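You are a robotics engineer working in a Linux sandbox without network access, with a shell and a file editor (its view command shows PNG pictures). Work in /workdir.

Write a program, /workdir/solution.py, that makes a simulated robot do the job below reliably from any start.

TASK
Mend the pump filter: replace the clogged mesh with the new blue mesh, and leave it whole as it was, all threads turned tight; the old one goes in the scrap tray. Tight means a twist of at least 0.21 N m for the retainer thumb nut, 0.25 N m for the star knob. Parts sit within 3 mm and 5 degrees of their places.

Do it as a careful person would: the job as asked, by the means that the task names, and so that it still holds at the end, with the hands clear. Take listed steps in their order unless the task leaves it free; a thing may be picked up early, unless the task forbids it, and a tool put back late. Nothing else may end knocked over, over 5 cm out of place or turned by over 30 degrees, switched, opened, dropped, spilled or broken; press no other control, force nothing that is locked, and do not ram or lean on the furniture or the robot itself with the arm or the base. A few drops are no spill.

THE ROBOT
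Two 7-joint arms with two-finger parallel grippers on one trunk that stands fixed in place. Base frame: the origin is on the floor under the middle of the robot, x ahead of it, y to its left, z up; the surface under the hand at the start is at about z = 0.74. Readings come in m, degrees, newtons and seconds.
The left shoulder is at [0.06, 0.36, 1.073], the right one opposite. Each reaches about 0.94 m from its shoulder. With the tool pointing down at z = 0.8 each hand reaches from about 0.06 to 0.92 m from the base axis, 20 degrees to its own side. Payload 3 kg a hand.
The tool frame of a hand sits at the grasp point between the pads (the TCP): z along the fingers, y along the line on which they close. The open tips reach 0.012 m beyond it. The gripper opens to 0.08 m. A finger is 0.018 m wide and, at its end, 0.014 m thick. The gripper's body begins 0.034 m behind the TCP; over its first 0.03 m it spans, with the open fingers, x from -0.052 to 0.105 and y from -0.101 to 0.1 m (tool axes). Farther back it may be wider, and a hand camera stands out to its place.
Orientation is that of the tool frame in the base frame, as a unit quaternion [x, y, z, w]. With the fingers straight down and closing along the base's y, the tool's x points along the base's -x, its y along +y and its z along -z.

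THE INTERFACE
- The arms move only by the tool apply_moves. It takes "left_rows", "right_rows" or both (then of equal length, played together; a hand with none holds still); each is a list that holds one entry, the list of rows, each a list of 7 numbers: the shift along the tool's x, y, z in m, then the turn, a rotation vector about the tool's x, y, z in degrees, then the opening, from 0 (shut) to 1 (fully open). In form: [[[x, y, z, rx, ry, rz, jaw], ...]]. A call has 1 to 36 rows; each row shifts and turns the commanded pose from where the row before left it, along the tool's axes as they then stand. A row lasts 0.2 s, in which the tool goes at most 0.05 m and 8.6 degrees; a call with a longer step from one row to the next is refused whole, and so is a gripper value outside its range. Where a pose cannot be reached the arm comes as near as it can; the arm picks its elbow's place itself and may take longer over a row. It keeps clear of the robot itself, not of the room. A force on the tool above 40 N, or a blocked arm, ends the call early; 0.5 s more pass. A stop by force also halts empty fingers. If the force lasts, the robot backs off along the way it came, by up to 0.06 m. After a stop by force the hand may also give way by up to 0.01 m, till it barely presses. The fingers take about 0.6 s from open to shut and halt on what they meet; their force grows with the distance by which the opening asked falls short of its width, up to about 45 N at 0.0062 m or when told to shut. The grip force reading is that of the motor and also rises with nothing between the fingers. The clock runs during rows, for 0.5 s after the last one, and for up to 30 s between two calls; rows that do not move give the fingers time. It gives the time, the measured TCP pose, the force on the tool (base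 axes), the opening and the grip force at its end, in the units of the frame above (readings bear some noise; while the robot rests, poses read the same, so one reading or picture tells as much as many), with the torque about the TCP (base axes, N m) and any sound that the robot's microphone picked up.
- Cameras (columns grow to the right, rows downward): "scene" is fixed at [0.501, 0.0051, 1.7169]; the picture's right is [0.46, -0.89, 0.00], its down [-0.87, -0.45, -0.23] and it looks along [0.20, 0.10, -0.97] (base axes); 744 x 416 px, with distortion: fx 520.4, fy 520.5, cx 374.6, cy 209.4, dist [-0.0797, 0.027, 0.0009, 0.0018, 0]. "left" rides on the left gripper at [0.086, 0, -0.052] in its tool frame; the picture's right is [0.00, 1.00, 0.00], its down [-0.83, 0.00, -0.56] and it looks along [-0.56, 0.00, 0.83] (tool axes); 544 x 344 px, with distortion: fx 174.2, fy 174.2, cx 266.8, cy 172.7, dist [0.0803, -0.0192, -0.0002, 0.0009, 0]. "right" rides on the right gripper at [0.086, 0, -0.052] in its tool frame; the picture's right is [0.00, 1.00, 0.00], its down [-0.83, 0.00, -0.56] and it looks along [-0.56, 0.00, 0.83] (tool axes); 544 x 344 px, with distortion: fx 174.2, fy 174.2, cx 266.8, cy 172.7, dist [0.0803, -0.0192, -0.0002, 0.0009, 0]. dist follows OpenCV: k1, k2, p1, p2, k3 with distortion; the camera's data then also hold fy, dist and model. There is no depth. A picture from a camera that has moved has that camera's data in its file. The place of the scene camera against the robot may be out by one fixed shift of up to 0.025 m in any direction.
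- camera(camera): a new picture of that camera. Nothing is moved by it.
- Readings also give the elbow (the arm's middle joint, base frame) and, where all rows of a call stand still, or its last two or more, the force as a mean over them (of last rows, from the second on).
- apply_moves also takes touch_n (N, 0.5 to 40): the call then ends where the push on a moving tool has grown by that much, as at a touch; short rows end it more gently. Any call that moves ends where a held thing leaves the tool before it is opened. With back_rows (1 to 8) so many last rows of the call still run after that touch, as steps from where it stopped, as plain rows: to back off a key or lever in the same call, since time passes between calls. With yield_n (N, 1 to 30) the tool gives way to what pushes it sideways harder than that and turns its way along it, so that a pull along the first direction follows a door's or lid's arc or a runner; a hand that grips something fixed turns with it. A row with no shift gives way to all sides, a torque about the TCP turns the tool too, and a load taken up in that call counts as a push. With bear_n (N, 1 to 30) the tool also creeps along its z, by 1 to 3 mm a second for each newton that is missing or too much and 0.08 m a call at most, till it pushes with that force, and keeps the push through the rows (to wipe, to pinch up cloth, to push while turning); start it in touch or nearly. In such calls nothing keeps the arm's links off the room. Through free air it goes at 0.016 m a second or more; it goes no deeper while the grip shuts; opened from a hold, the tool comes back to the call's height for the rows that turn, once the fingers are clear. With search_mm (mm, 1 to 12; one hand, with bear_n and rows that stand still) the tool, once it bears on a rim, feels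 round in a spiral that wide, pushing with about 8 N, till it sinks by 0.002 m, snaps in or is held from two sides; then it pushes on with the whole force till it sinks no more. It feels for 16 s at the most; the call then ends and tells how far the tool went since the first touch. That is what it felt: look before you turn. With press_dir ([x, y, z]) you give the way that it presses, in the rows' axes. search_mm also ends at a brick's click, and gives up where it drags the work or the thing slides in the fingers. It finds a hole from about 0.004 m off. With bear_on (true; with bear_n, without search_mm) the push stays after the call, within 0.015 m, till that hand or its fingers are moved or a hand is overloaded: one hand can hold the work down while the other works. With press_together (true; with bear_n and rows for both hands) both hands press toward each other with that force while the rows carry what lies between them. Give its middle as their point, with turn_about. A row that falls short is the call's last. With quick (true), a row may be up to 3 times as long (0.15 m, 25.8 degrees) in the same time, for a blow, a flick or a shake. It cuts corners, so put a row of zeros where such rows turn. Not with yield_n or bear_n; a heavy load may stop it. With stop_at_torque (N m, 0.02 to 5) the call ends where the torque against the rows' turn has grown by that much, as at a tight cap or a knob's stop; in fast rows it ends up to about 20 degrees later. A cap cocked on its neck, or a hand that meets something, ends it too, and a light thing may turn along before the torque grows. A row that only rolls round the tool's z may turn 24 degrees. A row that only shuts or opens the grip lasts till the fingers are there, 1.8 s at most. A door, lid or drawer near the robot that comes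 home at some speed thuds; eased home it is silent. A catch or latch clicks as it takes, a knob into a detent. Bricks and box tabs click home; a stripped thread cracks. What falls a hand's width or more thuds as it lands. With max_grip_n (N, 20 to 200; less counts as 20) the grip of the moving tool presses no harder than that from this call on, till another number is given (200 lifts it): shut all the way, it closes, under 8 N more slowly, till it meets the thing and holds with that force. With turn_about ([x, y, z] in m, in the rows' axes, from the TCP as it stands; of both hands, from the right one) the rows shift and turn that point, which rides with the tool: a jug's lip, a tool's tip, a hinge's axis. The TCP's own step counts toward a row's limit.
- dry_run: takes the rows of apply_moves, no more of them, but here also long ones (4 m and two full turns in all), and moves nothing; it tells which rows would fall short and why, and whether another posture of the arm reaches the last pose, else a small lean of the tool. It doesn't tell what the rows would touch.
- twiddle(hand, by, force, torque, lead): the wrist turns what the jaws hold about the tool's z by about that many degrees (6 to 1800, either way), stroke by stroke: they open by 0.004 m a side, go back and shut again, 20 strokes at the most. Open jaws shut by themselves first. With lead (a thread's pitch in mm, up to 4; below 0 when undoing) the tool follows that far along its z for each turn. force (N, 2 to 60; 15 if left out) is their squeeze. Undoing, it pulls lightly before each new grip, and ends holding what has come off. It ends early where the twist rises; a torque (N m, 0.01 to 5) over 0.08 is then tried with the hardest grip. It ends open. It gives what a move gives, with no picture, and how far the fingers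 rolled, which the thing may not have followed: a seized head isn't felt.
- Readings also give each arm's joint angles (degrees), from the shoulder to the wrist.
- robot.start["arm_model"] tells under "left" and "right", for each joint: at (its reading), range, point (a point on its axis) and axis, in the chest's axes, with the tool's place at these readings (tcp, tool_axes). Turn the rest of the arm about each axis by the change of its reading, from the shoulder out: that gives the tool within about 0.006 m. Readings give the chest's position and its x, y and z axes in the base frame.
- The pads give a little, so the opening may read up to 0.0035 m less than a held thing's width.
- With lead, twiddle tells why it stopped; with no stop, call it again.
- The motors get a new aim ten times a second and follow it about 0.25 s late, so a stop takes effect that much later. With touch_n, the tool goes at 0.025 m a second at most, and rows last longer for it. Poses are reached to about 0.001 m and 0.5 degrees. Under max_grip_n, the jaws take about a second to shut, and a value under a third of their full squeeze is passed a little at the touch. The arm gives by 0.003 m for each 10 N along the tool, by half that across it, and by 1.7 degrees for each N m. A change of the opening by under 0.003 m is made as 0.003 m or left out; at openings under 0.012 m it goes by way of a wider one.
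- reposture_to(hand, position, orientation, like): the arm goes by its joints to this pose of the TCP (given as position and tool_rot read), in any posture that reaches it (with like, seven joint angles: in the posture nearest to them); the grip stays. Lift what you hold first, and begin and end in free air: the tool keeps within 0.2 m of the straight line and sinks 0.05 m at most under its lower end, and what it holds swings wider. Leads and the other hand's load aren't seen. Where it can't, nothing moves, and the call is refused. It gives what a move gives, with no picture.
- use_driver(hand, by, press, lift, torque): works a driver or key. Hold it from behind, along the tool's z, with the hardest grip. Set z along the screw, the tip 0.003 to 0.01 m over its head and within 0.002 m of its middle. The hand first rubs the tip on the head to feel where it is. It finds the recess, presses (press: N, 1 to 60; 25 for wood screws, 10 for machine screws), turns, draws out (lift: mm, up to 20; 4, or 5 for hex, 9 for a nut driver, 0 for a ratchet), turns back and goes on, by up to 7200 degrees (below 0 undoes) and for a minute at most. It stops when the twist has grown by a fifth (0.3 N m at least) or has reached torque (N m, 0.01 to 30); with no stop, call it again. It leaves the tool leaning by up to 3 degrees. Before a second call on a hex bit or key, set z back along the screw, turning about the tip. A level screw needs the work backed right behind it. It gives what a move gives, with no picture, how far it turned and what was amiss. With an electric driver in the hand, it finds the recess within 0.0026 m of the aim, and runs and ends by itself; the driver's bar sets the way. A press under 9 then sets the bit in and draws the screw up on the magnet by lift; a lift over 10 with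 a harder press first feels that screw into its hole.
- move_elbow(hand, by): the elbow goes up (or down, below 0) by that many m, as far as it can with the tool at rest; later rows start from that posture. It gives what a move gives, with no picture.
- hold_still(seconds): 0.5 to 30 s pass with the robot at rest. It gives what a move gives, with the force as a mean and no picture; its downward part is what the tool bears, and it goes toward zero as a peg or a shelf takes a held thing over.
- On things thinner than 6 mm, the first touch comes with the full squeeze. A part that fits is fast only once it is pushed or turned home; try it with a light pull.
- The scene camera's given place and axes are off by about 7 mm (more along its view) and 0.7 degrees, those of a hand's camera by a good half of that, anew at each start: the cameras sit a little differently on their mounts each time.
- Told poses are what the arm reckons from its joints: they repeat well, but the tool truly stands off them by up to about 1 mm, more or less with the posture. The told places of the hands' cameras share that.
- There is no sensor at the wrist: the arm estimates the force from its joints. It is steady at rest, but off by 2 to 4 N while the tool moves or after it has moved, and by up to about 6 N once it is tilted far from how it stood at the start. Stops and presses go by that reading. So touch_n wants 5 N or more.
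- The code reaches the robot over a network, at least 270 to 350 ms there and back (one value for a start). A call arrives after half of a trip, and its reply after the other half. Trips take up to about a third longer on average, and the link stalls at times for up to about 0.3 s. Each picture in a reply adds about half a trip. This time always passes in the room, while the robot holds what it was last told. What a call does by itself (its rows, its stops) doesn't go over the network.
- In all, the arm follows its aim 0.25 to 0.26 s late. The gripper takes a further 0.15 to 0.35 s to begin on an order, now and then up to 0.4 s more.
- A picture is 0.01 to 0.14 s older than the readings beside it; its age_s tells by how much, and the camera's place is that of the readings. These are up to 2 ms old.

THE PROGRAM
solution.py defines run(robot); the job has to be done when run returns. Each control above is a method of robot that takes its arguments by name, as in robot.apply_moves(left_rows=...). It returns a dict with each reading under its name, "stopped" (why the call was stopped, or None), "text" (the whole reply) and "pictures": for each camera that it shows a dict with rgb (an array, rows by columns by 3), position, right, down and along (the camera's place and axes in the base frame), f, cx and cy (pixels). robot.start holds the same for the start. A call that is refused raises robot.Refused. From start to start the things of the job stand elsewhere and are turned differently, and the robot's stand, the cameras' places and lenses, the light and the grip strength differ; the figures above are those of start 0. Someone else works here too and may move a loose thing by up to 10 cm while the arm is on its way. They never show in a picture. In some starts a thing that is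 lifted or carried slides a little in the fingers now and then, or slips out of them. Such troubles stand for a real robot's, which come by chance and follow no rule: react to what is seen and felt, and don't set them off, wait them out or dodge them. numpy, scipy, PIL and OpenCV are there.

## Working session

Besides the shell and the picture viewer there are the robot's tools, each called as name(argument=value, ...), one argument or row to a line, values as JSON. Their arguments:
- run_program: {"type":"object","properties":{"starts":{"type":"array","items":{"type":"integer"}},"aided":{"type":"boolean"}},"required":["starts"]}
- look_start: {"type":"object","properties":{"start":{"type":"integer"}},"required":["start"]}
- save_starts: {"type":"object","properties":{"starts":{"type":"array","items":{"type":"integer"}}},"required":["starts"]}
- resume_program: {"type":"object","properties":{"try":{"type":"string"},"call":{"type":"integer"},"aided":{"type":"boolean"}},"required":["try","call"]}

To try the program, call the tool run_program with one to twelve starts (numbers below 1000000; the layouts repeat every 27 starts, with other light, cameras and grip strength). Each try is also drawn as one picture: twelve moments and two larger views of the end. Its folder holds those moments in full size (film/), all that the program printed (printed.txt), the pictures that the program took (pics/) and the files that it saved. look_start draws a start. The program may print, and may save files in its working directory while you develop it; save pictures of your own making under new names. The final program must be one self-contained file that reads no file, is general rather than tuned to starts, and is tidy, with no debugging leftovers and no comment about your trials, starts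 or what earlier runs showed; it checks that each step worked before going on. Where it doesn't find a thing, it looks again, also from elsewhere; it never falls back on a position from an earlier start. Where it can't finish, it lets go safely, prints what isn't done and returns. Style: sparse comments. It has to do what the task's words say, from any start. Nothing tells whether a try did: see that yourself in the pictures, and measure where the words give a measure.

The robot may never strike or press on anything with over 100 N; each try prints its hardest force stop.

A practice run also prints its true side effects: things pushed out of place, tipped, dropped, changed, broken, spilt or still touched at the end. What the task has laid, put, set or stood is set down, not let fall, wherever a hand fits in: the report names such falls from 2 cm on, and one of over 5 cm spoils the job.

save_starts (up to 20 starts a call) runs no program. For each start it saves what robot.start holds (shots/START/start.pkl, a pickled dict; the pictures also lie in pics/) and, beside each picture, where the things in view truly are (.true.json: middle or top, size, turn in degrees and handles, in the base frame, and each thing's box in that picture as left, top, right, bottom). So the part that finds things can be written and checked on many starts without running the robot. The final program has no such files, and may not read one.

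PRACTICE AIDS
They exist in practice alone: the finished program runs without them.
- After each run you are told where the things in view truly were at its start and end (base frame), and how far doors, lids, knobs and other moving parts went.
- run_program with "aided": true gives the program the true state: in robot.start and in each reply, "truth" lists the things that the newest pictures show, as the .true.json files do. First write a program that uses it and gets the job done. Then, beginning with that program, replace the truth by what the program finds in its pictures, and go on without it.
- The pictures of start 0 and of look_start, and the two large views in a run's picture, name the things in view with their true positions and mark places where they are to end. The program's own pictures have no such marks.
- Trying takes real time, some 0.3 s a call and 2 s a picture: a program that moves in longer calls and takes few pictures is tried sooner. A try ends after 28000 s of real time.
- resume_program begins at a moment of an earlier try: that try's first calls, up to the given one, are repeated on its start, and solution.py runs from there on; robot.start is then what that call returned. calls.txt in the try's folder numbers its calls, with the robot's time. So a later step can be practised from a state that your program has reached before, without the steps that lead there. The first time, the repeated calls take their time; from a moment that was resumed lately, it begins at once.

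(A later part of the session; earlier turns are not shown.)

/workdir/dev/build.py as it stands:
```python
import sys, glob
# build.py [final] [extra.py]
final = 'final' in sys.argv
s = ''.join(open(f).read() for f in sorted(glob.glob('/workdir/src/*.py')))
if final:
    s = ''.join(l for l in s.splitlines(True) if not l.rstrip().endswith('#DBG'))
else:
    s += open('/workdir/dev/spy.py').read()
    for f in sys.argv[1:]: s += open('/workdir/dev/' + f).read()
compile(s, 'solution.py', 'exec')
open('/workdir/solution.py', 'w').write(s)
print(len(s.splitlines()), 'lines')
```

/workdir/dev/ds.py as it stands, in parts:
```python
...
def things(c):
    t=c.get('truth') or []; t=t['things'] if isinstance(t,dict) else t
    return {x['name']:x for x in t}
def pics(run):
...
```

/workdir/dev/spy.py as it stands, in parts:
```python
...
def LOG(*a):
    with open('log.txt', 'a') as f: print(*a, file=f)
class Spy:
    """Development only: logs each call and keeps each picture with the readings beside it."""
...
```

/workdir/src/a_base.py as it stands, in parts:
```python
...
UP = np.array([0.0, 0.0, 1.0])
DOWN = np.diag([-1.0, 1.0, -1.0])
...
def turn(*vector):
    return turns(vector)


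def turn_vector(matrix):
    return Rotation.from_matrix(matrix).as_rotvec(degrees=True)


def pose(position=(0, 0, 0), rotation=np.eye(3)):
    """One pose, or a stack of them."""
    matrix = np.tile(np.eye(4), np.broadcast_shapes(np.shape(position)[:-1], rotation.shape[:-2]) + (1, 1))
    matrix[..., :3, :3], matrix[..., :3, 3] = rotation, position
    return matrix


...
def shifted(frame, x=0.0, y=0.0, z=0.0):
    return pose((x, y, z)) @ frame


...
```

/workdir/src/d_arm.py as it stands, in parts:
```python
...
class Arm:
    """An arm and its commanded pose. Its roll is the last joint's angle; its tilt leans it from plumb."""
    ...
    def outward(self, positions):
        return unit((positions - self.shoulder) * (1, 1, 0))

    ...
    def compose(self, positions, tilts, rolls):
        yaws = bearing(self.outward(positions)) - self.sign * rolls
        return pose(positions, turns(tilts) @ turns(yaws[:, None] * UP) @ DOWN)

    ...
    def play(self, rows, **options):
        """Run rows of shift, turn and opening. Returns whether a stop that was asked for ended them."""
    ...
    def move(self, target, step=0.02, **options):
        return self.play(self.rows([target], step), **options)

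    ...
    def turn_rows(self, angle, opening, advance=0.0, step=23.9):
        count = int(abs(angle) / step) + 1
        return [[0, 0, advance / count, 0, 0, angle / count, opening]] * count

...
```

```bash
cd /workdir/dev; sed -i "s/    return {x\['name'\]:x for x in t}/    return {x['name']:x for x in t if x.get('centre',[0,0,1])[2]>.7}/" ds.py
cat > e6.py <<'E'


def run(robot):
    robot = Spy(robot); arm = Arm(robot, 'right')
    def err(tag):
        d = arm.pose; LOG('E', tag, ((d[:3, 3] - arm.aim[:3, 3]) * 1000).round(1), turn_vector(d[:3, :3] @ arm.aim[:3, :3].T).round(1))
    def at(p, lean=0, roll=0, head=0):
        p = np.array(p, float); o = turn(0, 0, head) @ arm.outward(p)
        return arm.compose(p[None], lean * np.cross(o, UP)[None], np.array([roll]))[0]
    far = robot.start['right_position'][0] > 0.5667
    x = 0.80 if far else 0.70
    for r in (0.5, 0.56, 0.62):
        for head in (0, 45, 90, -45, -90):
            for roll in (-180,):
                p = np.array([0.06 + r, -0.36, 0.795])
                h = pose(p, turn(0, 0, head + 180) @ turn(0, 42, 0) @ DOWN)
                mid = [at(p + UP * 0.1, 0, roll) for roll in (-90, np.clip(-180 - head + (360 if head > 45 else 0), -200, 100))]
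                if head > 45: mid[0] = at(p + UP * 0.1, 0, 0)
                rows, last = [], arm.aim
                for t in mid + [shifted(h, z=0.1), h]:
                    c = np.linalg.inv(last) @ t; rows.append([*map(float, c[:3, 3]), *map(float, turn_vector(c[:3, :3])), 1.0]); last = t
                LOG('DRY', r, head)
                try:
                    r_ = robot.dry_run(right_rows=[rows])
                    if r == 0.5 and head == 0: LOG(list(r_.keys()))
                except robot.Refused: pass
    P = at((x, -0.2, 1.0), 0, -90)
    arm.move(P, 0.04); err('travel')
    for i in range(3): arm.play([[0] * 6 + [0.08]] * 2); err('still')
    for d in (0.5, 0.5, 0.5, -0.5, -0.5, -0.5, 1, -1, 2, -2): arm.move(shifted(arm.aim, x=d / 1000)); err('dx %.1f' % d)
    for i in range(3):
        arm.move(shifted(P, z=-0.05), 0.005); err('down')
        arm.move(shifted(P, z=-0.06), 0.002); err('down slow')
        arm.move(shifted(P, z=-0.062), 0.002); err('down 2')
        arm.move(P); err('up')
    for i in range(2):
        arm.move(shifted(P, z=-0.04), 0.005, touch_n=7); err('down touch')
        arm.move(P); err('up')
    for a in (150, -150, 150, -150, 20, -20):
        arm.play(arm.turn_rows(a, 0.08)); err('roll %d' % a)
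    for i in range(4):
        arm.move(shifted(P, y=0.1 * (-1) ** i, x=-0.05), 0.04); err('away'); arm.move(P, 0.04); err('back')
        arm.hold = robot.hold_still(seconds=1.5); arm.reading = arm.hold; err('held')
E
python3 build.py e6.py; (nohup python3 t10.py ../tmp/a.pkl 3 008_start0 008_start2 006_start26 006_start17 008_start4 008_start10 006_start4 > /dev/null 2>&1 &)
```

```text
1409 lines
```

run_program(
  starts=[0,1],
)

```text
start 0: the program ran to its end; ended at 95 s after 63 calls; force stops 0; side effects: none; picture: runs/009_start0/film.png
truly, at the start (base frame, m): pump filter block middle [0.72, -0.054, 0.817], turned -112.0 degrees; blue mesh middle [0.751, -0.234, 0.777], turned 110.0 degrees; filter bowl middle [0.72, -0.054, 0.83], turned -112.0 degrees; star knob middle [0.72, -0.054, 0.889], turned -112.0 degrees; scrap top [0.616, 0.223, 0.744], turned -82.0 degrees; scrap tray middle [0.616, 0.223, 0.752], turned -82.0 degrees; parts board middle [0.698, -0.339, 0.75], turned -92.0 degrees; white work shorts middle [0.694, 0.521, 0.773], its own corners (two of the hem, then the upper outer ends) [[0.648, 0.531, 0.741], [0.657, 0.402, 0.741], [0.761, 0.403, 0.746], [0.787, 0.551, 0.742]], the middle of its top edge [0.714, 0.445, 0.741], 18% lying open
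truly, at the end (base frame, m): pump filter block middle [0.72, -0.054, 0.817], turned -112.0 degrees; blue mesh middle [0.751, -0.234, 0.777], turned 110.0 degrees; filter bowl middle [0.72, -0.054, 0.83], turned -112.0 degrees; star knob middle [0.72, -0.054, 0.889], turned -112.0 degrees; scrap top [0.616, 0.223, 0.744], turned -82.0 degrees; parts board middle [0.698, -0.339, 0.75], turned -92.0 degrees; scrap tray middle [0.616, 0.223, 0.752], turned -82.0 degrees; pump filter leaflet middle [0.986, -0.001, 0.873], turned -96.0 degrees; white work shorts middle [0.694, 0.521, 0.773], its own corners (two of the hem, then the upper outer ends) [[0.648, 0.531, 0.741], [0.657, 0.402, 0.741], [0.761, 0.403, 0.746], [0.787, 0.551, 0.742]], the middle of its top edge [0.714, 0.445, 0.741], 18% lying open

start 1: the program ran to its end; ended at 90 s after 63 calls; force stops 0; side effects: none; picture: runs/009_start1/film.png
truly, at the start (base frame, m): pump filter block middle [0.786, -0.056, 0.817], turned -62.0 degrees; blue mesh middle [0.72, -0.316, 0.777], turned -115.0 degrees; filter bowl middle [0.786, -0.056, 0.83], turned -62.0 degrees; star knob middle [0.786, -0.056, 0.889], turned -62.0 degrees; scrap top [0.753, 0.171, 0.744], turned -86.0 degrees; scrap tray middle [0.753, 0.171, 0.752], turned -86.0 degrees; white work shorts middle [0.694, 0.471, 0.773], its own corners (two of the hem, then the upper outer ends) [[0.648, 0.481, 0.741], [0.657, 0.352, 0.741], [0.761, 0.353, 0.746], [0.787, 0.501, 0.742]], the middle of its top edge [0.714, 0.395, 0.741], 18% lying open
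truly, at the end (base frame, m): pump filter block middle [0.786, -0.056, 0.817], turned -62.0 degrees; blue mesh middle [0.72, -0.316, 0.777], turned -115.0 degrees; filter bowl middle [0.786, -0.056, 0.83], turned -62.0 degrees; star knob middle [0.786, -0.056, 0.889], turned -62.0 degrees; scrap top [0.753, 0.171, 0.744], turned -86.0 degrees; parts board middle [0.699, -0.405, 0.75], turned -90.0 degrees; scrap tray middle [0.753, 0.171, 0.752], turned -86.0 degrees; pump filter leaflet middle [1.021, -0.206, 0.873], turned -81.0 degrees; white work shorts middle [0.694, 0.471, 0.773], its own corners (two of the hem, then the upper outer ends) [[0.648, 0.481, 0.741], [0.657, 0.352, 0.741], [0.761, 0.353, 0.746], [0.787, 0.501, 0.742]], the middle of its top edge [0.714, 0.395, 0.741], 18% lying open
```

```bash
cd /workdir; paste <(grep '^E' runs/009_start0/log.txt) <(grep '^E' runs/009_start1/log.txt | sed 's/^[^[]*//') | sed 's/  */ /g'; grep -A3 '^DRY' runs/009_start0/log.txt | grep -v '^--' | cut -c1-330 | head -40
```

```text
E travel [ 0. -0.2 -0.5] [0.2 0. 0.2]	[-0.1 -0.3 0.4] [-0. 0.2 -0.1]
E still [-0.1 -0.2 -0.2] [ 0.3 -0.1 -0. ]	[-0.1 -0.3 0.3] [ 0. 0. -0.2]
E still [-0.1 -0.2 -0.2] [ 0.3 -0.1 -0. ]	[-0.1 -0.3 0.4] [ 0. 0. -0.2]
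E still [-0.1 -0.2 -0.2] [ 0.3 -0.1 -0. ]	[-0.1 -0.3 0.4] [ 0. 0. -0.2]
E dx 0.5 [-0.6 -0.2 -0.2] [ 0.3 -0.1 -0. ]	[-0.6 -0.3 0.4] [ 0. 0. -0.2]
E dx 0.5 [-0.2 0. -0.2] [0.2 0. 0.1]	[0.4 0.1 0.2] [ 0. 0. -0.2]
E dx 0.5 [-0.7 -0.1 -0.1] [ 0.3 -0.1 -0. ]	[-0.1 0.1 0.4] [ 0. 0. -0.2]
E dx -0.5 [-0.2 -0.1 -0.1] [ 0.3 -0.1 -0. ]	[0.4 0.1 0.4] [ 0. 0. -0.2]
E dx -0.5 [ 0.3 -0.1 -0.1] [ 0.3 -0.1 -0. ]	[0.9 0.1 0.4] [ 0. 0. -0.2]
E dx -0.5 [-0.2 -0.4 -0.2] [ 0.3 -0.1 -0. ]	[-0. -0.6 0.5] [ 0. 0. -0.2]
E dx 1.0 [-0.2 0.1 -0. ] [ 0.2 0. -0. ]	[ 0.4 -0.1 0.3] [ 0. 0. -0.2]
E dx -1.0 [-0.2 -0.4 -0.1] [ 0.3 -0.1 -0. ]	[-0. -0.5 0.5] [ 0. 0. -0.2]
E dx 2.0 [ 0.2 -0.4 -0.3] [0.2 0. 0.1]	[0.2 0.2 0.5] [-0. 0.2 -0.2]
E dx -2.0 [-0.1 -0.2 -0. ] [ 0.3 -0.1 -0. ]	[ 0.2 -0.2 0.6] [ 0. 0. -0.2]
E down [-0.1 -0.5 0.3] [ 0.2 0. -0. ]	[ 0.6 -0.4 1.1] [ 0. 0. -0.2]
E down slow [ 0.2 -0.3 0.3] [ 0.3 -0.1 -0. ]	[ 0.3 -0.5 1.2] [ 0. 0. -0.2]
E down 2 [ 0.1 -0.4 0.4] [ 0.3 -0.1 -0. ]	[ 0.3 -0.5 0.6] [ 0. 0. -0.2]
E up [-0.4 -0.5 -0.2] [ 0.3 -0.1 -0. ]	[0.2 0.1 1.4] [ 0. 0. -0.2]
E down [ 0.1 -0. 0.7] [ 0.2 0. -0. ]	[0. 0.1 0.7] [ 0. 0. -0.2]
E down slow [ 0. -0.1 0.7] [ 0.3 -0.1 -0. ]	[0.1 0.1 0.8] [ 0. 0. -0.2]
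E down 2 [ 0.1 -0.1 0.5] [ 0.3 -0.1 -0. ]	[0. 0.2 0.9] [ 0. 0. -0.2]
E up [-0.1 -0.1 0. ] [ 0.3 -0.1 -0. ]	[ 0.1 -0.4 0.4] [ 0. 0. -0.2]
E down [ 0.1 -0. 0.5] [ 0.3 -0.1 -0. ]	[-0.1 -0.2 1.2] [ 0. 0. -0.2]
E down slow [ 0. -0. 0.5] [ 0.3 -0.1 -0. ]	[ 0.1 -0. 1.4] [ 0. 0. -0.2]
E down 2 [-0.1 -0. 0.5] [ 0.3 -0.1 -0. ]	[0. 0.2 1. ] [ 0. 0. -0.2]
E up [-0.2 -0. -0.1] [ 0.3 -0.1 0.1]	[ 0. -0.8 1.5] [ 0. 0. -0.2]
E down touch [ 0.1 -0.3 0.5] [ 0.2 0. -0. ]	[ 0.2 -0. 1.6] [ 0. 0. -0.2]
E up [-0.4 -0. 1. ] [ 0.3 -0.1 0.1]	[ 0.4 -0.2 1.5] [ 0. 0. -0.2]
E down touch [-0.3 -0. 1.2] [ 0.2 0. -0. ]	[ 0.3 -0.1 1.2] [ 0. 0. -0.2]
E up [-0.6 0.1 1.1] [ 0.3 -0.1 0.1]	[ 0.1 -0.1 1.7] [ 0. 0. -0.2]
E roll 150 [-0.6 -0.1 1. ] [-0. -0.1 -0.3]	[ 0.5 -0.2 1.5] [ 0. 0. -0.6]
E roll -150 [-0.3 -0.1 0.9] [-0.2 -0. 0.3]	[ 0.5 -0. 1.7] [-0.1 0.1 0.5]
E roll 150 [-0.1 -0. 1. ] [-0. 0.3 -0.4]	[ 0.3 -0.2 1.3] [ 0.2 -0.1 -0.6]
E roll -150 [ 0.3 -0.1 1. ] [-0.1 -0.1 0.4]	[0.2 0.2 1.9] [ 0. -0.2 0.3]
E roll 20 [ 0.3 -0.2 0.9] [-0. -0.2 -0.3]	[0.1 0.5 1.4] [ 0.1 -0.2 -0.4]
E roll -20 [ 0.4 -0.3 1. ] [-0.1 -0.1 0.1]	[ 0.2 -0. 1.4] [-0.1 -0.3 0.2]
E away [ 0.4 -0.6 0.4] [-0.1 -0.1 -0. ]	[ 0.9 -1. 1.1] [ 0. -0.2 -0.2]
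E back [ 0.9 -1. 1.5] [ 0. -0.2 0.1]	[0.5 1. 1.2] [ 0. -0.2 -0.1]
E held [ 0.2 -1.6 0.4] [-0.1 -0.1 -0. ]	[0.6 0.9 1.2] [ 0. -0.2 -0.1]
E away [0.8 0.5 0.5] [-0.1 -0.1 -0. ]	[0.2 0.4 1.4] [ 0. -0.2 -0.1]
E back [-0.6 -0.8 1.3] [-0.1 -0.1 -0. ]	[0.3 0.2 1.5] [-0.1 0.1 -0.1]
E held [-0.1 -1.9 1.1] [-0.1 -0.1 -0. ]	[0.2 0.1 1.6] [ 0. -0.2 -0.1]
E away [ 0.4 -0.8 1.5] [-0.1 -0.1 -0. ]	[ 0.7 -1.3 0.8] [ 0. -0.2 -0.1]
E back [-0.7 1. 2. ] [-0.1 -0.1 -0. ]	[0.1 1.2 1.4] [ 0. -0.2 -0.1]
E held [-0.2 1. 1. ] [-0.1 -0.1 -0. ]	[0.2 1.1 1.4] [ 0. -0.2 -0.1]
E away [0.4 0.3 0.6] [-0.1 -0.1 -0. ]	[0.1 0. 1.4] [ 0.2 -0.1 -0.1]
E back [ 0. -0.9 1.3] [-0.1 -0.1 -0. ]	[ 0.1 -2. 1.6] [ 0. -0.2 -0.1]
E held [ 0.1 -1. 1.2] [-0.1 -0.1 -0. ]	[ 0. -1.8 1.6] [ 0. -0.2 -0.1]
DRY 0.5 0
#1 dry_run every row is in reach
['stopped', 'text', 'every row is in reach', 'pictures']
DRY 0.5 45
#2 dry_run every row is in reach
DRY 0.5 90
#3 dry_run every row is in reach
DRY 0.5 -45
#4 dry_run every row is in reach
DRY 0.5 -90
#5 dry_run every row is in reach
DRY 0.56 0
#6 dry_run every row is in reach
DRY 0.56 45
#7 dry_run every row is in reach
DRY 0.56 90
#8 dry_run every row is in reach
DRY 0.56 -45
#9 dry_run every row is in reach
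DRY 0.56 -90
#10 dry_run every row is in reach
DRY 0.62 0
#11 dry_run every row is in reach
DRY 0.62 45
#12 dry_run every row is in reach
DRY 0.62 90
#13 dry_run every row is in reach
DRY 0.62 -45
#14 dry_run every row is in reach
DRY 0.62 -90
#15 dry_run every row is in reach
#16 [10] t 9.4 13 rows r  p [0.7, -0.2002, 0.9995] tilt 0.2 F [-0.9, 0.1, -0.7] Tz 0.04 w 0.0799 g 0.0 q [-5, 59, -87] 
E travel [ 0.  -0.2 -0.5] [0.2 0.  0.2]
```

```bash
cd /workdir; wc -l src/*.py; cat src/a_base.py src/b_vision.py
```

```text
  122 src/a_base.py
  226 src/b_vision.py
  173 src/c_parts.py
  143 src/d_arm.py
  200 src/e_scene.py
  457 src/f_job.py
 1321 total
"""Mend the pump filter: strip its stud, swap the mesh, build it up again and tighten the threads.

Lengths are in metres and angles in degrees. A pose is a 4 x 4 matrix in the base frame. A part's
frame lies at its middle, with z along its axis towards its top.
"""
from contextlib import suppress
from dataclasses import dataclass
from itertools import chain

import cv2
import numpy as np
from scipy.spatial.transform import Rotation

TABLE = 0.74
BOARD_TOP = TABLE + 0.008
PLATE_TOP = TABLE + 0.008
BODY_TOP = TABLE + 0.041
STUD_TOP = TABLE + 0.154
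TRAY_FLOOR = TABLE + 0.004
TRAY_RIM = TABLE + 0.025
PLATE, BODY, BOARD, TRAY = (0.0803, 0.0553), (0.0417, 0.0337), (0.13, 0.14), (0.075, 0.055)  # half sizes
UP = np.array([0.0, 0.0, 1.0])
DOWN = np.diag([-1.0, 1.0, -1.0])


class Mishap(Exception):
    """A step went wrong in a way that a fresh look may mend."""


@dataclass(frozen=True)
class Part:
    name: str
    colour: str
    radius: float
    bore: float   # radius of the hole in its top
    length: float
    side: float   # length at the full radius, from the top; the rest is a hub
    foot: float   # height of its underside in the built filter
    two_ended: bool = False
    pitch: float = 0.0

    @property
    def seat(self):
        return self.foot + self.length / 2


KNOB = Part("star knob", "dark", 0.0205, 0.0027, 0.019, 0.0123, TABLE + 0.140, pitch=0.001)
BOWL = Part("bowl", "pale", 0.0262, 0.0029, 0.099, 0.099, BODY_TOP)
NUT = Part("thumb nut", "brass", 0.0136, 0.0036, 0.014, 0.0096, TABLE + 0.115, pitch=0.00125)
RETAINER = Part("retainer", "pale", 0.0162, 0.0038, 0.010, 0.010, TABLE + 0.105, two_ended=True)
OLD_MESH = Part("clogged mesh", "rust", 0.014, 0.0085, 0.058, 0.058, TABLE + 0.047, two_ended=True)
NEW_MESH = Part("blue mesh", "blue", 0.014, 0.0085, 0.058, 0.058, TABLE + 0.047, two_ended=True)


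def turns(vectors):
    return Rotation.from_rotvec(vectors, degrees=True).as_matrix()


def turn(*vector):
    return turns(vector)


def turn_vector(matrix):
    return Rotation.from_matrix(matrix).as_rotvec(degrees=True)


def pose(position=(0, 0, 0), rotation=np.eye(3)):
    """One pose, or a stack of them."""
    matrix = np.tile(np.eye(4), np.broadcast_shapes(np.shape(position)[:-1], rotation.shape[:-2]) + (1, 1))
    matrix[..., :3, :3], matrix[..., :3, 3] = rotation, position
    return matrix


def flat(x, y, z=0.0, yaw=0.0):
    return pose((x, y, z), turn(0, 0, yaw))


def shifted(frame, x=0.0, y=0.0, z=0.0):
    return pose((x, y, z)) @ frame


def apply(frames, points):
    return points @ np.swapaxes(frames[..., :3, :3], -1, -2) + frames[..., None, :3, 3]


def grid(*axes):
    return np.stack(np.meshgrid(*axes, indexing="ij"), -1).reshape(-1, len(axes))


def span(half, step):
    count = int(round(half / step))
    return np.arange(-count, count + 1) * step


def circle(radius, z, count=24):
    angle = np.arange(count) * 2 * np.pi / count
    return np.stack([radius * np.cos(angle), radius * np.sin(angle), np.full(count, z)], -1)


def drum(radius, low, high):
    return np.vstack([circle(radius, low), circle(radius, high)])


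def box(half, low, high):
    return grid((-half[0], half[0]), (-half[1], half[1]), (low, high))


def unit(vectors):
    return vectors / (np.linalg.norm(vectors, axis=-1, keepdims=True) + 1e-12)


def angle_between(a, b):
    return np.degrees(np.arctan2(np.linalg.norm(np.cross(a, b), axis=-1), a @ b))


def bearing(vector):
    return np.degrees(np.arctan2(vector[..., 1], vector[..., 0]))


def distance(a, b):
    """Distance between two poses, seen from above."""
    return np.linalg.norm(a[..., :2, 3] - b[..., :2, 3], axis=-1)


# ---------------------------------------------------------------- pictures

PLATE_CONTRAST = np.array([-1.2, -0.2, 0.8])  # weights of log red, green and blue


def ramp(value, middle, width):
    return np.clip((value - middle) / width, -1, 1)


class View:
    """A hand camera's picture, with colour and edge maps and the camera's corrected pose."""

    def __init__(self, picture, hand, opening, mount):
        self.hand = hand
        self.told = pose(picture["position"], np.array([picture[k] for k in ("right", "down", "along")]).T)
        self.focal = np.array([picture["f"], picture.get("fy", picture["f"])])
        self.centre = np.array([picture["cx"], picture["cy"]])
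        self.lens = np.asarray(picture.get("dist", np.zeros(5)))
        self.mount(mount)

        self.log = np.log(cv2.GaussianBlur(picture["rgb"].astype(np.float32), (0, 0), 0.8) + 25)
        red, green, blue = cv2.split(self.log)
        light = self.log.mean(2)
        greenish = (red < green) & (abs(blue - red) < 0.2) & (light > 4.4)
        light = light - np.median(light[greenish] if greenish.sum() > 2000 else light)
        plain = ramp(abs(blue - red), 0.27, -0.1)
        dx, dy = (cv2.Sobel(self.log, -1, *order, scale=1 / 8) for order in ((1, 0), (0, 1)))
        xx, xy, yy = (dx * dx).sum(2), (dx * dy).sum(2), (dy * dy).sum(2)
        self.direction = ((xx - yy) + 2j * xy) / (xx + yy + 0.04 ** 2)
        spot = cv2.morphologyEx(light, cv2.MORPH_BLACKHAT, np.ones((13, 13), np.uint8))
        self.colour = {
            "blue": ramp(blue - red, 0.27, 0.12),
            "tan": np.minimum(ramp(red - blue, 0.24, 0.1), ramp(red - green, 0.04, 0.05)),
            "brass": np.minimum(ramp(red - blue, 0.22, 0.1), ramp(red - green, 0.33, -0.08)),
            "rust": ramp(red - green, 0.28, 0.1),
            "dark": np.minimum(ramp(light, 0.0, -0.25), plain),
            "pale": np.minimum(ramp(light, -0.05, 0.2), plain),
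            "metal": ramp(blue - red, 0.25, -0.1) * 0.5,
            "hole": cv2.dilate(np.maximum(ramp(spot, 0.3, 0.15), ramp(light, -0.7, -0.25)), None),
            "edge": cv2.dilate(ramp(np.sqrt(xx + yy), 0.05, 0.03), None),
            "table": np.minimum.reduce([ramp(red - green, 0.01, -0.03), ramp(abs(light + 0.15), 0.45, -0.1),
                                        ramp(abs(blue - red), 0.22, -0.1)]),
        }

        self.clear = np.zeros(light.shape, np.uint8)
        self.clear[3:-3, 3:-3] = 1
        self.hide(apply(hand, grid((0.018, -0.02), span(0.1, 0.02), (-0.034, -0.05))))
        for side in (-1, 1):
            for inner, outer, front, back in ((0.0, 0.014, 0.012, -0.011), (0.009, 0.03, -0.004, -0.034)):
                across = side * (opening / 2 + np.array([inner, outer]))
                self.hide(apply(hand, grid((-0.009, 0.009), across, (front, back))), margin=2)

    def mount(self, error):
        self.error = error
        self.frame = self.told @ pose(error[:3], turn(*error[3:6]))

    def project(self, points):
        local = (points - self.frame[:3, 3]) @ self.frame[:3, :3]
        depth = np.maximum(local[..., 2], 1e-4)
        x, y = local[..., 0] / depth, local[..., 1] / depth
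        k1, k2, p1, p2, k3 = self.lens
        r2 = np.minimum(x * x + y * y, 3.6)
        gain = 1 + r2 * (k1 + r2 * (k2 + r2 * k3)) + 2 * (p1 * y + p2 * x)
        return np.stack([x * gain + p2 * r2, y * gain + p1 * r2], -1).clip(-20, 20) * self.focal + self.centre

    def hide(self, points, margin=3, mask=None):
        """Mask the outline of a convex solid."""
        mask = self.clear if mask is None else mask
        hull = cv2.convexHull(self.project(points).round().astype(np.int32))
        cv2.fillConvexPoly(mask, hull, 0)
        cv2.polylines(mask, [hull], True, 0, 2 * margin - 1)
        return mask

    def read(self, image, pixels):
        index = pixels.round().astype(int)
        return image[index[..., 1].clip(0, len(image) - 1), index[..., 0].clip(0, image.shape[1] - 1)]

    def trace(self, points, tangents):
        """Pixels and unit normals of contour points."""
        pixels = self.project(points)
        along = self.project(points + 1e-4 * tangents) - pixels
        return pixels, unit(along[..., ::-1] * (1, -1))

    def snap(self, pixels, normals, reach, channel):
        """Offset along each normal to the strongest edge near by, and the edge's strength."""
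        steps = span(reach + 1, 0.5)
        line = (pixels[:, None] + steps[:, None] * normals[:, None]).astype(np.float32)
        profile = cv2.remap(self.log, line[..., 0], line[..., 1], cv2.INTER_CUBIC)
        slope = profile[:, 2:] - profile[:, :-2]
        strength = np.linalg.norm(slope, axis=2) if channel is None else abs(slope @ channel)
        steps = steps[1:-1]
        peak = (strength[:, 1:-1] >= strength[:, :-2]) & (strength[:, 1:-1] > strength[:, 2:])
        worth = peak * strength[:, 1:-1] * np.exp(-0.5 * (steps[1:-1] / reach) ** 2)
        rows, best = np.arange(len(pixels)), worth.argmax(1) + 1
        before, at, after = (strength[rows, best + k] for k in (-1, 0, 1))
        fine = 0.25 * (after - before) / np.maximum(2 * at - before - after, 1e-6)
        return steps[best] + fine.clip(-0.5, 0.5), at * peak[rows, best - 1]


def fit_edges(views, contours, start, spread, reaches, channel=None):
    """Fit parameters so that contours(parameters, view) lie on edges in the pictures.

    contours gives pixels, normals and a weight for each point; spread is the uncertainty of start.
    Returns the parameters and the share of the visible contour that lies on an edge.
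    """
    start, spread = np.asarray(start, float), np.asarray(spread, float)
    state, share = np.zeros(len(start)), 0.0

    def measure(trial):
        found = [contours(start + trial * spread, view) for view in views]
        return [np.concatenate(column) for column in zip(*found)], found

    for reach in reaches:
        (pixels, normals, weights), found = measure(state)
        snapped = [view.snap(f[0], f[1], reach, channel) for view, f in zip(views, found)]
        offsets, strengths = (np.concatenate(column) for column in zip(*snapped))
        trust = weights * strengths ** 2 / (strengths ** 2 + 0.03 ** 2)
        slopes = np.array([((measure(state + 0.01 * axis)[0][0] - pixels) * normals).sum(1) / 0.01
                           for axis in np.eye(len(start))]).T
        step = np.zeros(len(start))
        for _ in range(4):
            weighted = slopes.T * (trust / (1 + ((offsets - slopes @ step) / (0.3 * reach)) ** 2))
            step = np.linalg.solve(weighted @ slopes + np.eye(len(start)), weighted @ offsets - state)
        state = state + step
        on_edge = (abs(offsets - slopes @ step) < 0.8) & (strengths > 0.02)
        share = (weights * on_edge).sum() / max(weights.sum(), 20)
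    return start + state * spread, share


def find_pattern(views, height, fields, yaws, farthest):
    """Best place and score of a flat pattern of fields (colour, half sizes, shift in x, weight).

    Each field leaves out what the fields before it cover.
    """
    cell = 0.004
    xs, ys = np.arange(0.3, 1.25, cell), np.arange(-0.9, 0.9, cell)
    pixels = [view.project(grid(xs, ys, (height,))) for view in views]
    clear = np.array([view.read(view.clear, p) for view, p in zip(views, pixels)], np.float32)
    clear /= np.maximum(clear.sum(0), 1)
    images = [(clear * [view.read(view.colour[field[0]], p) for view, p in zip(views, pixels)]).sum(0)
              for field in fields]
    side = span(max(np.hypot(half[0] + shift, half[1]) for _, half, shift, _ in fields), cell)
    best = (None, -np.inf)
    for yaw in yaws:
        local = grid(side, side) @ turn(0, 0, yaw)[:2, :2]
        score, taken = 0.0, np.zeros(len(local), bool)
        for image, (_, half, shift, weight) in zip(images, fields):
            inside = (abs(local - (shift, 0)) < half).all(1) & ~taken
            taken |= inside
            if weight:
                kernel = (inside * weight / inside.sum()).reshape(len(side), -1)
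                score += cv2.filter2D(image.reshape(len(xs), -1), -1, kernel, borderType=cv2.BORDER_CONSTANT)
        i, j = np.unravel_index(score[xs < farthest].argmax(), score.shape)
        if score[i, j] > best[1]:
            best = (flat(xs[i], ys[j], 0, yaw), score[i, j])
    return best


def find_fixture(views, name):
    """Place of the block, board or tray: a rectangle of its colour with table all round, or None."""
    colour, height, half, hollow, border, farthest = {
        "block": ("blue", PLATE_TOP, PLATE, (0.05, 0.036), 0.016, 0.93),
        "board": ("tan", BOARD_TOP, BOARD, (0.1, 0.11), 0.02, 1.05),
        "tray": ("tan", (TABLE + TRAY_RIM) / 2, TRAY, (0.04, 0.02), 0.035, 1.05),
    }[name]
    fields = [(colour, hollow, 0, 0), (colour, half, 0, 0.5), ("table", np.add(half, border), 0, 0.5)]
    place, score = find_pattern(views, height, fields, range(-90, 90, 3), farthest)
    LOG("fixture", name, place[:2, 3], round(bearing(place[:3, 0])), "%.2f" % score)  #DBG
    return place if score > 0.25 else None


# ---------------------------------------------------------------- the filter block

def block_contours(block, view, swell, masks, mark):
    """The outline of the blue plate, the rim of the bright body and the mark: a circle on the stud."""
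    eye = apply(np.linalg.inv(block), view.frame[None, :3, 3])[0]
    points, tangents, kinds = [], [], []
    for kind, (half, z) in enumerate(((PLATE, PLATE_TOP), (BODY, BODY_TOP - 0.002))):
        for normal in np.array([(1, 0, 0), (0, 1, 0), (-1, 0, 0), (0, -1, 0)]):
            tangent = np.cross(UP, normal)
            out, along = abs(normal[:2]) @ half, abs(tangent[:2]) @ half
            steps = span(along - 0.006, 0.004)
            drop = swell[2] if kind == 0 and eye @ normal > out else 0.0
            points.append(normal * (out + swell[kind]) + steps[:, None] * tangent + (z - drop) * UP)
            tangents += [tangent] * len(steps)
            kinds += [kind] * len(steps)
    if mark:
        points.append(circle(mark[0] + swell[3], mark[1], 48))
        tangents += list(np.cross(UP, circle(1, 0, 48)))
        kinds += [2] * 48
    pixels, normals = view.trace(apply(block, np.vstack(points)), np.array(tangents) @ block[:3, :3].T)
    return pixels, normals, np.choose(kinds, [view.read(mask, pixels) for mask in masks]).astype(float)


def block_masks(block, view, column):
    body = view.hide(apply(block, drum(column, BODY_TOP, STUD_TOP + 0.005)), mask=view.clear.copy())
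    plate = view.hide(apply(block, box(BODY, PLATE_TOP, BODY_TOP)), mask=body.copy())
    view.hide(apply(block, box((0.076, 0.011), PLATE_TOP + 0.008, BODY_TOP - 0.006)), mask=plate)
    for side in (-1, 1):
        view.hide(apply(block, box((0.008, 0.011), BODY_TOP - 0.02, BODY_TOP) + (side * 0.049, 0, 0)), mask=body)
    return plate, body, view.clear


def fit_block(views, block, column, spread=0.004, mount=None, mark=None):
    """Refine the block's pose and, if one is given, the camera's mount error.

    column is the radius of what stands on the stud. Returns the pose, its score and the mount error.
    """
    size = 7 if mount is None else 13
    values = np.r_[block[:2, 3], bearing(block[:3, 0]), 0, 0, 0.003, 0, np.zeros(6) if mount is None else mount][:size]
    spreads = np.r_[spread, spread, spread * 700, 0.0005, 0.0005, 0.003, 0.0005, [0.004] * 3, [0.5] * 3][:size]

    def contours(trial, view):
        if mount is not None:
            view.mount(trial[7:])
        return block_contours(flat(*trial[:2], 0, trial[2]), view, trial[3:7], masks[view], mark)

    for reaches in ((7, 5, 4), (3, 2, 1.5)):
        masks = {view: block_masks(block, view, column) for view in views}
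        values, share = fit_edges(views, contours, values, spreads, reaches, PLATE_CONTRAST)
        block = flat(*values[:2], 0, values[2])
        for view in views:
            contours(values, view)
    return block, share, values[7:]
```

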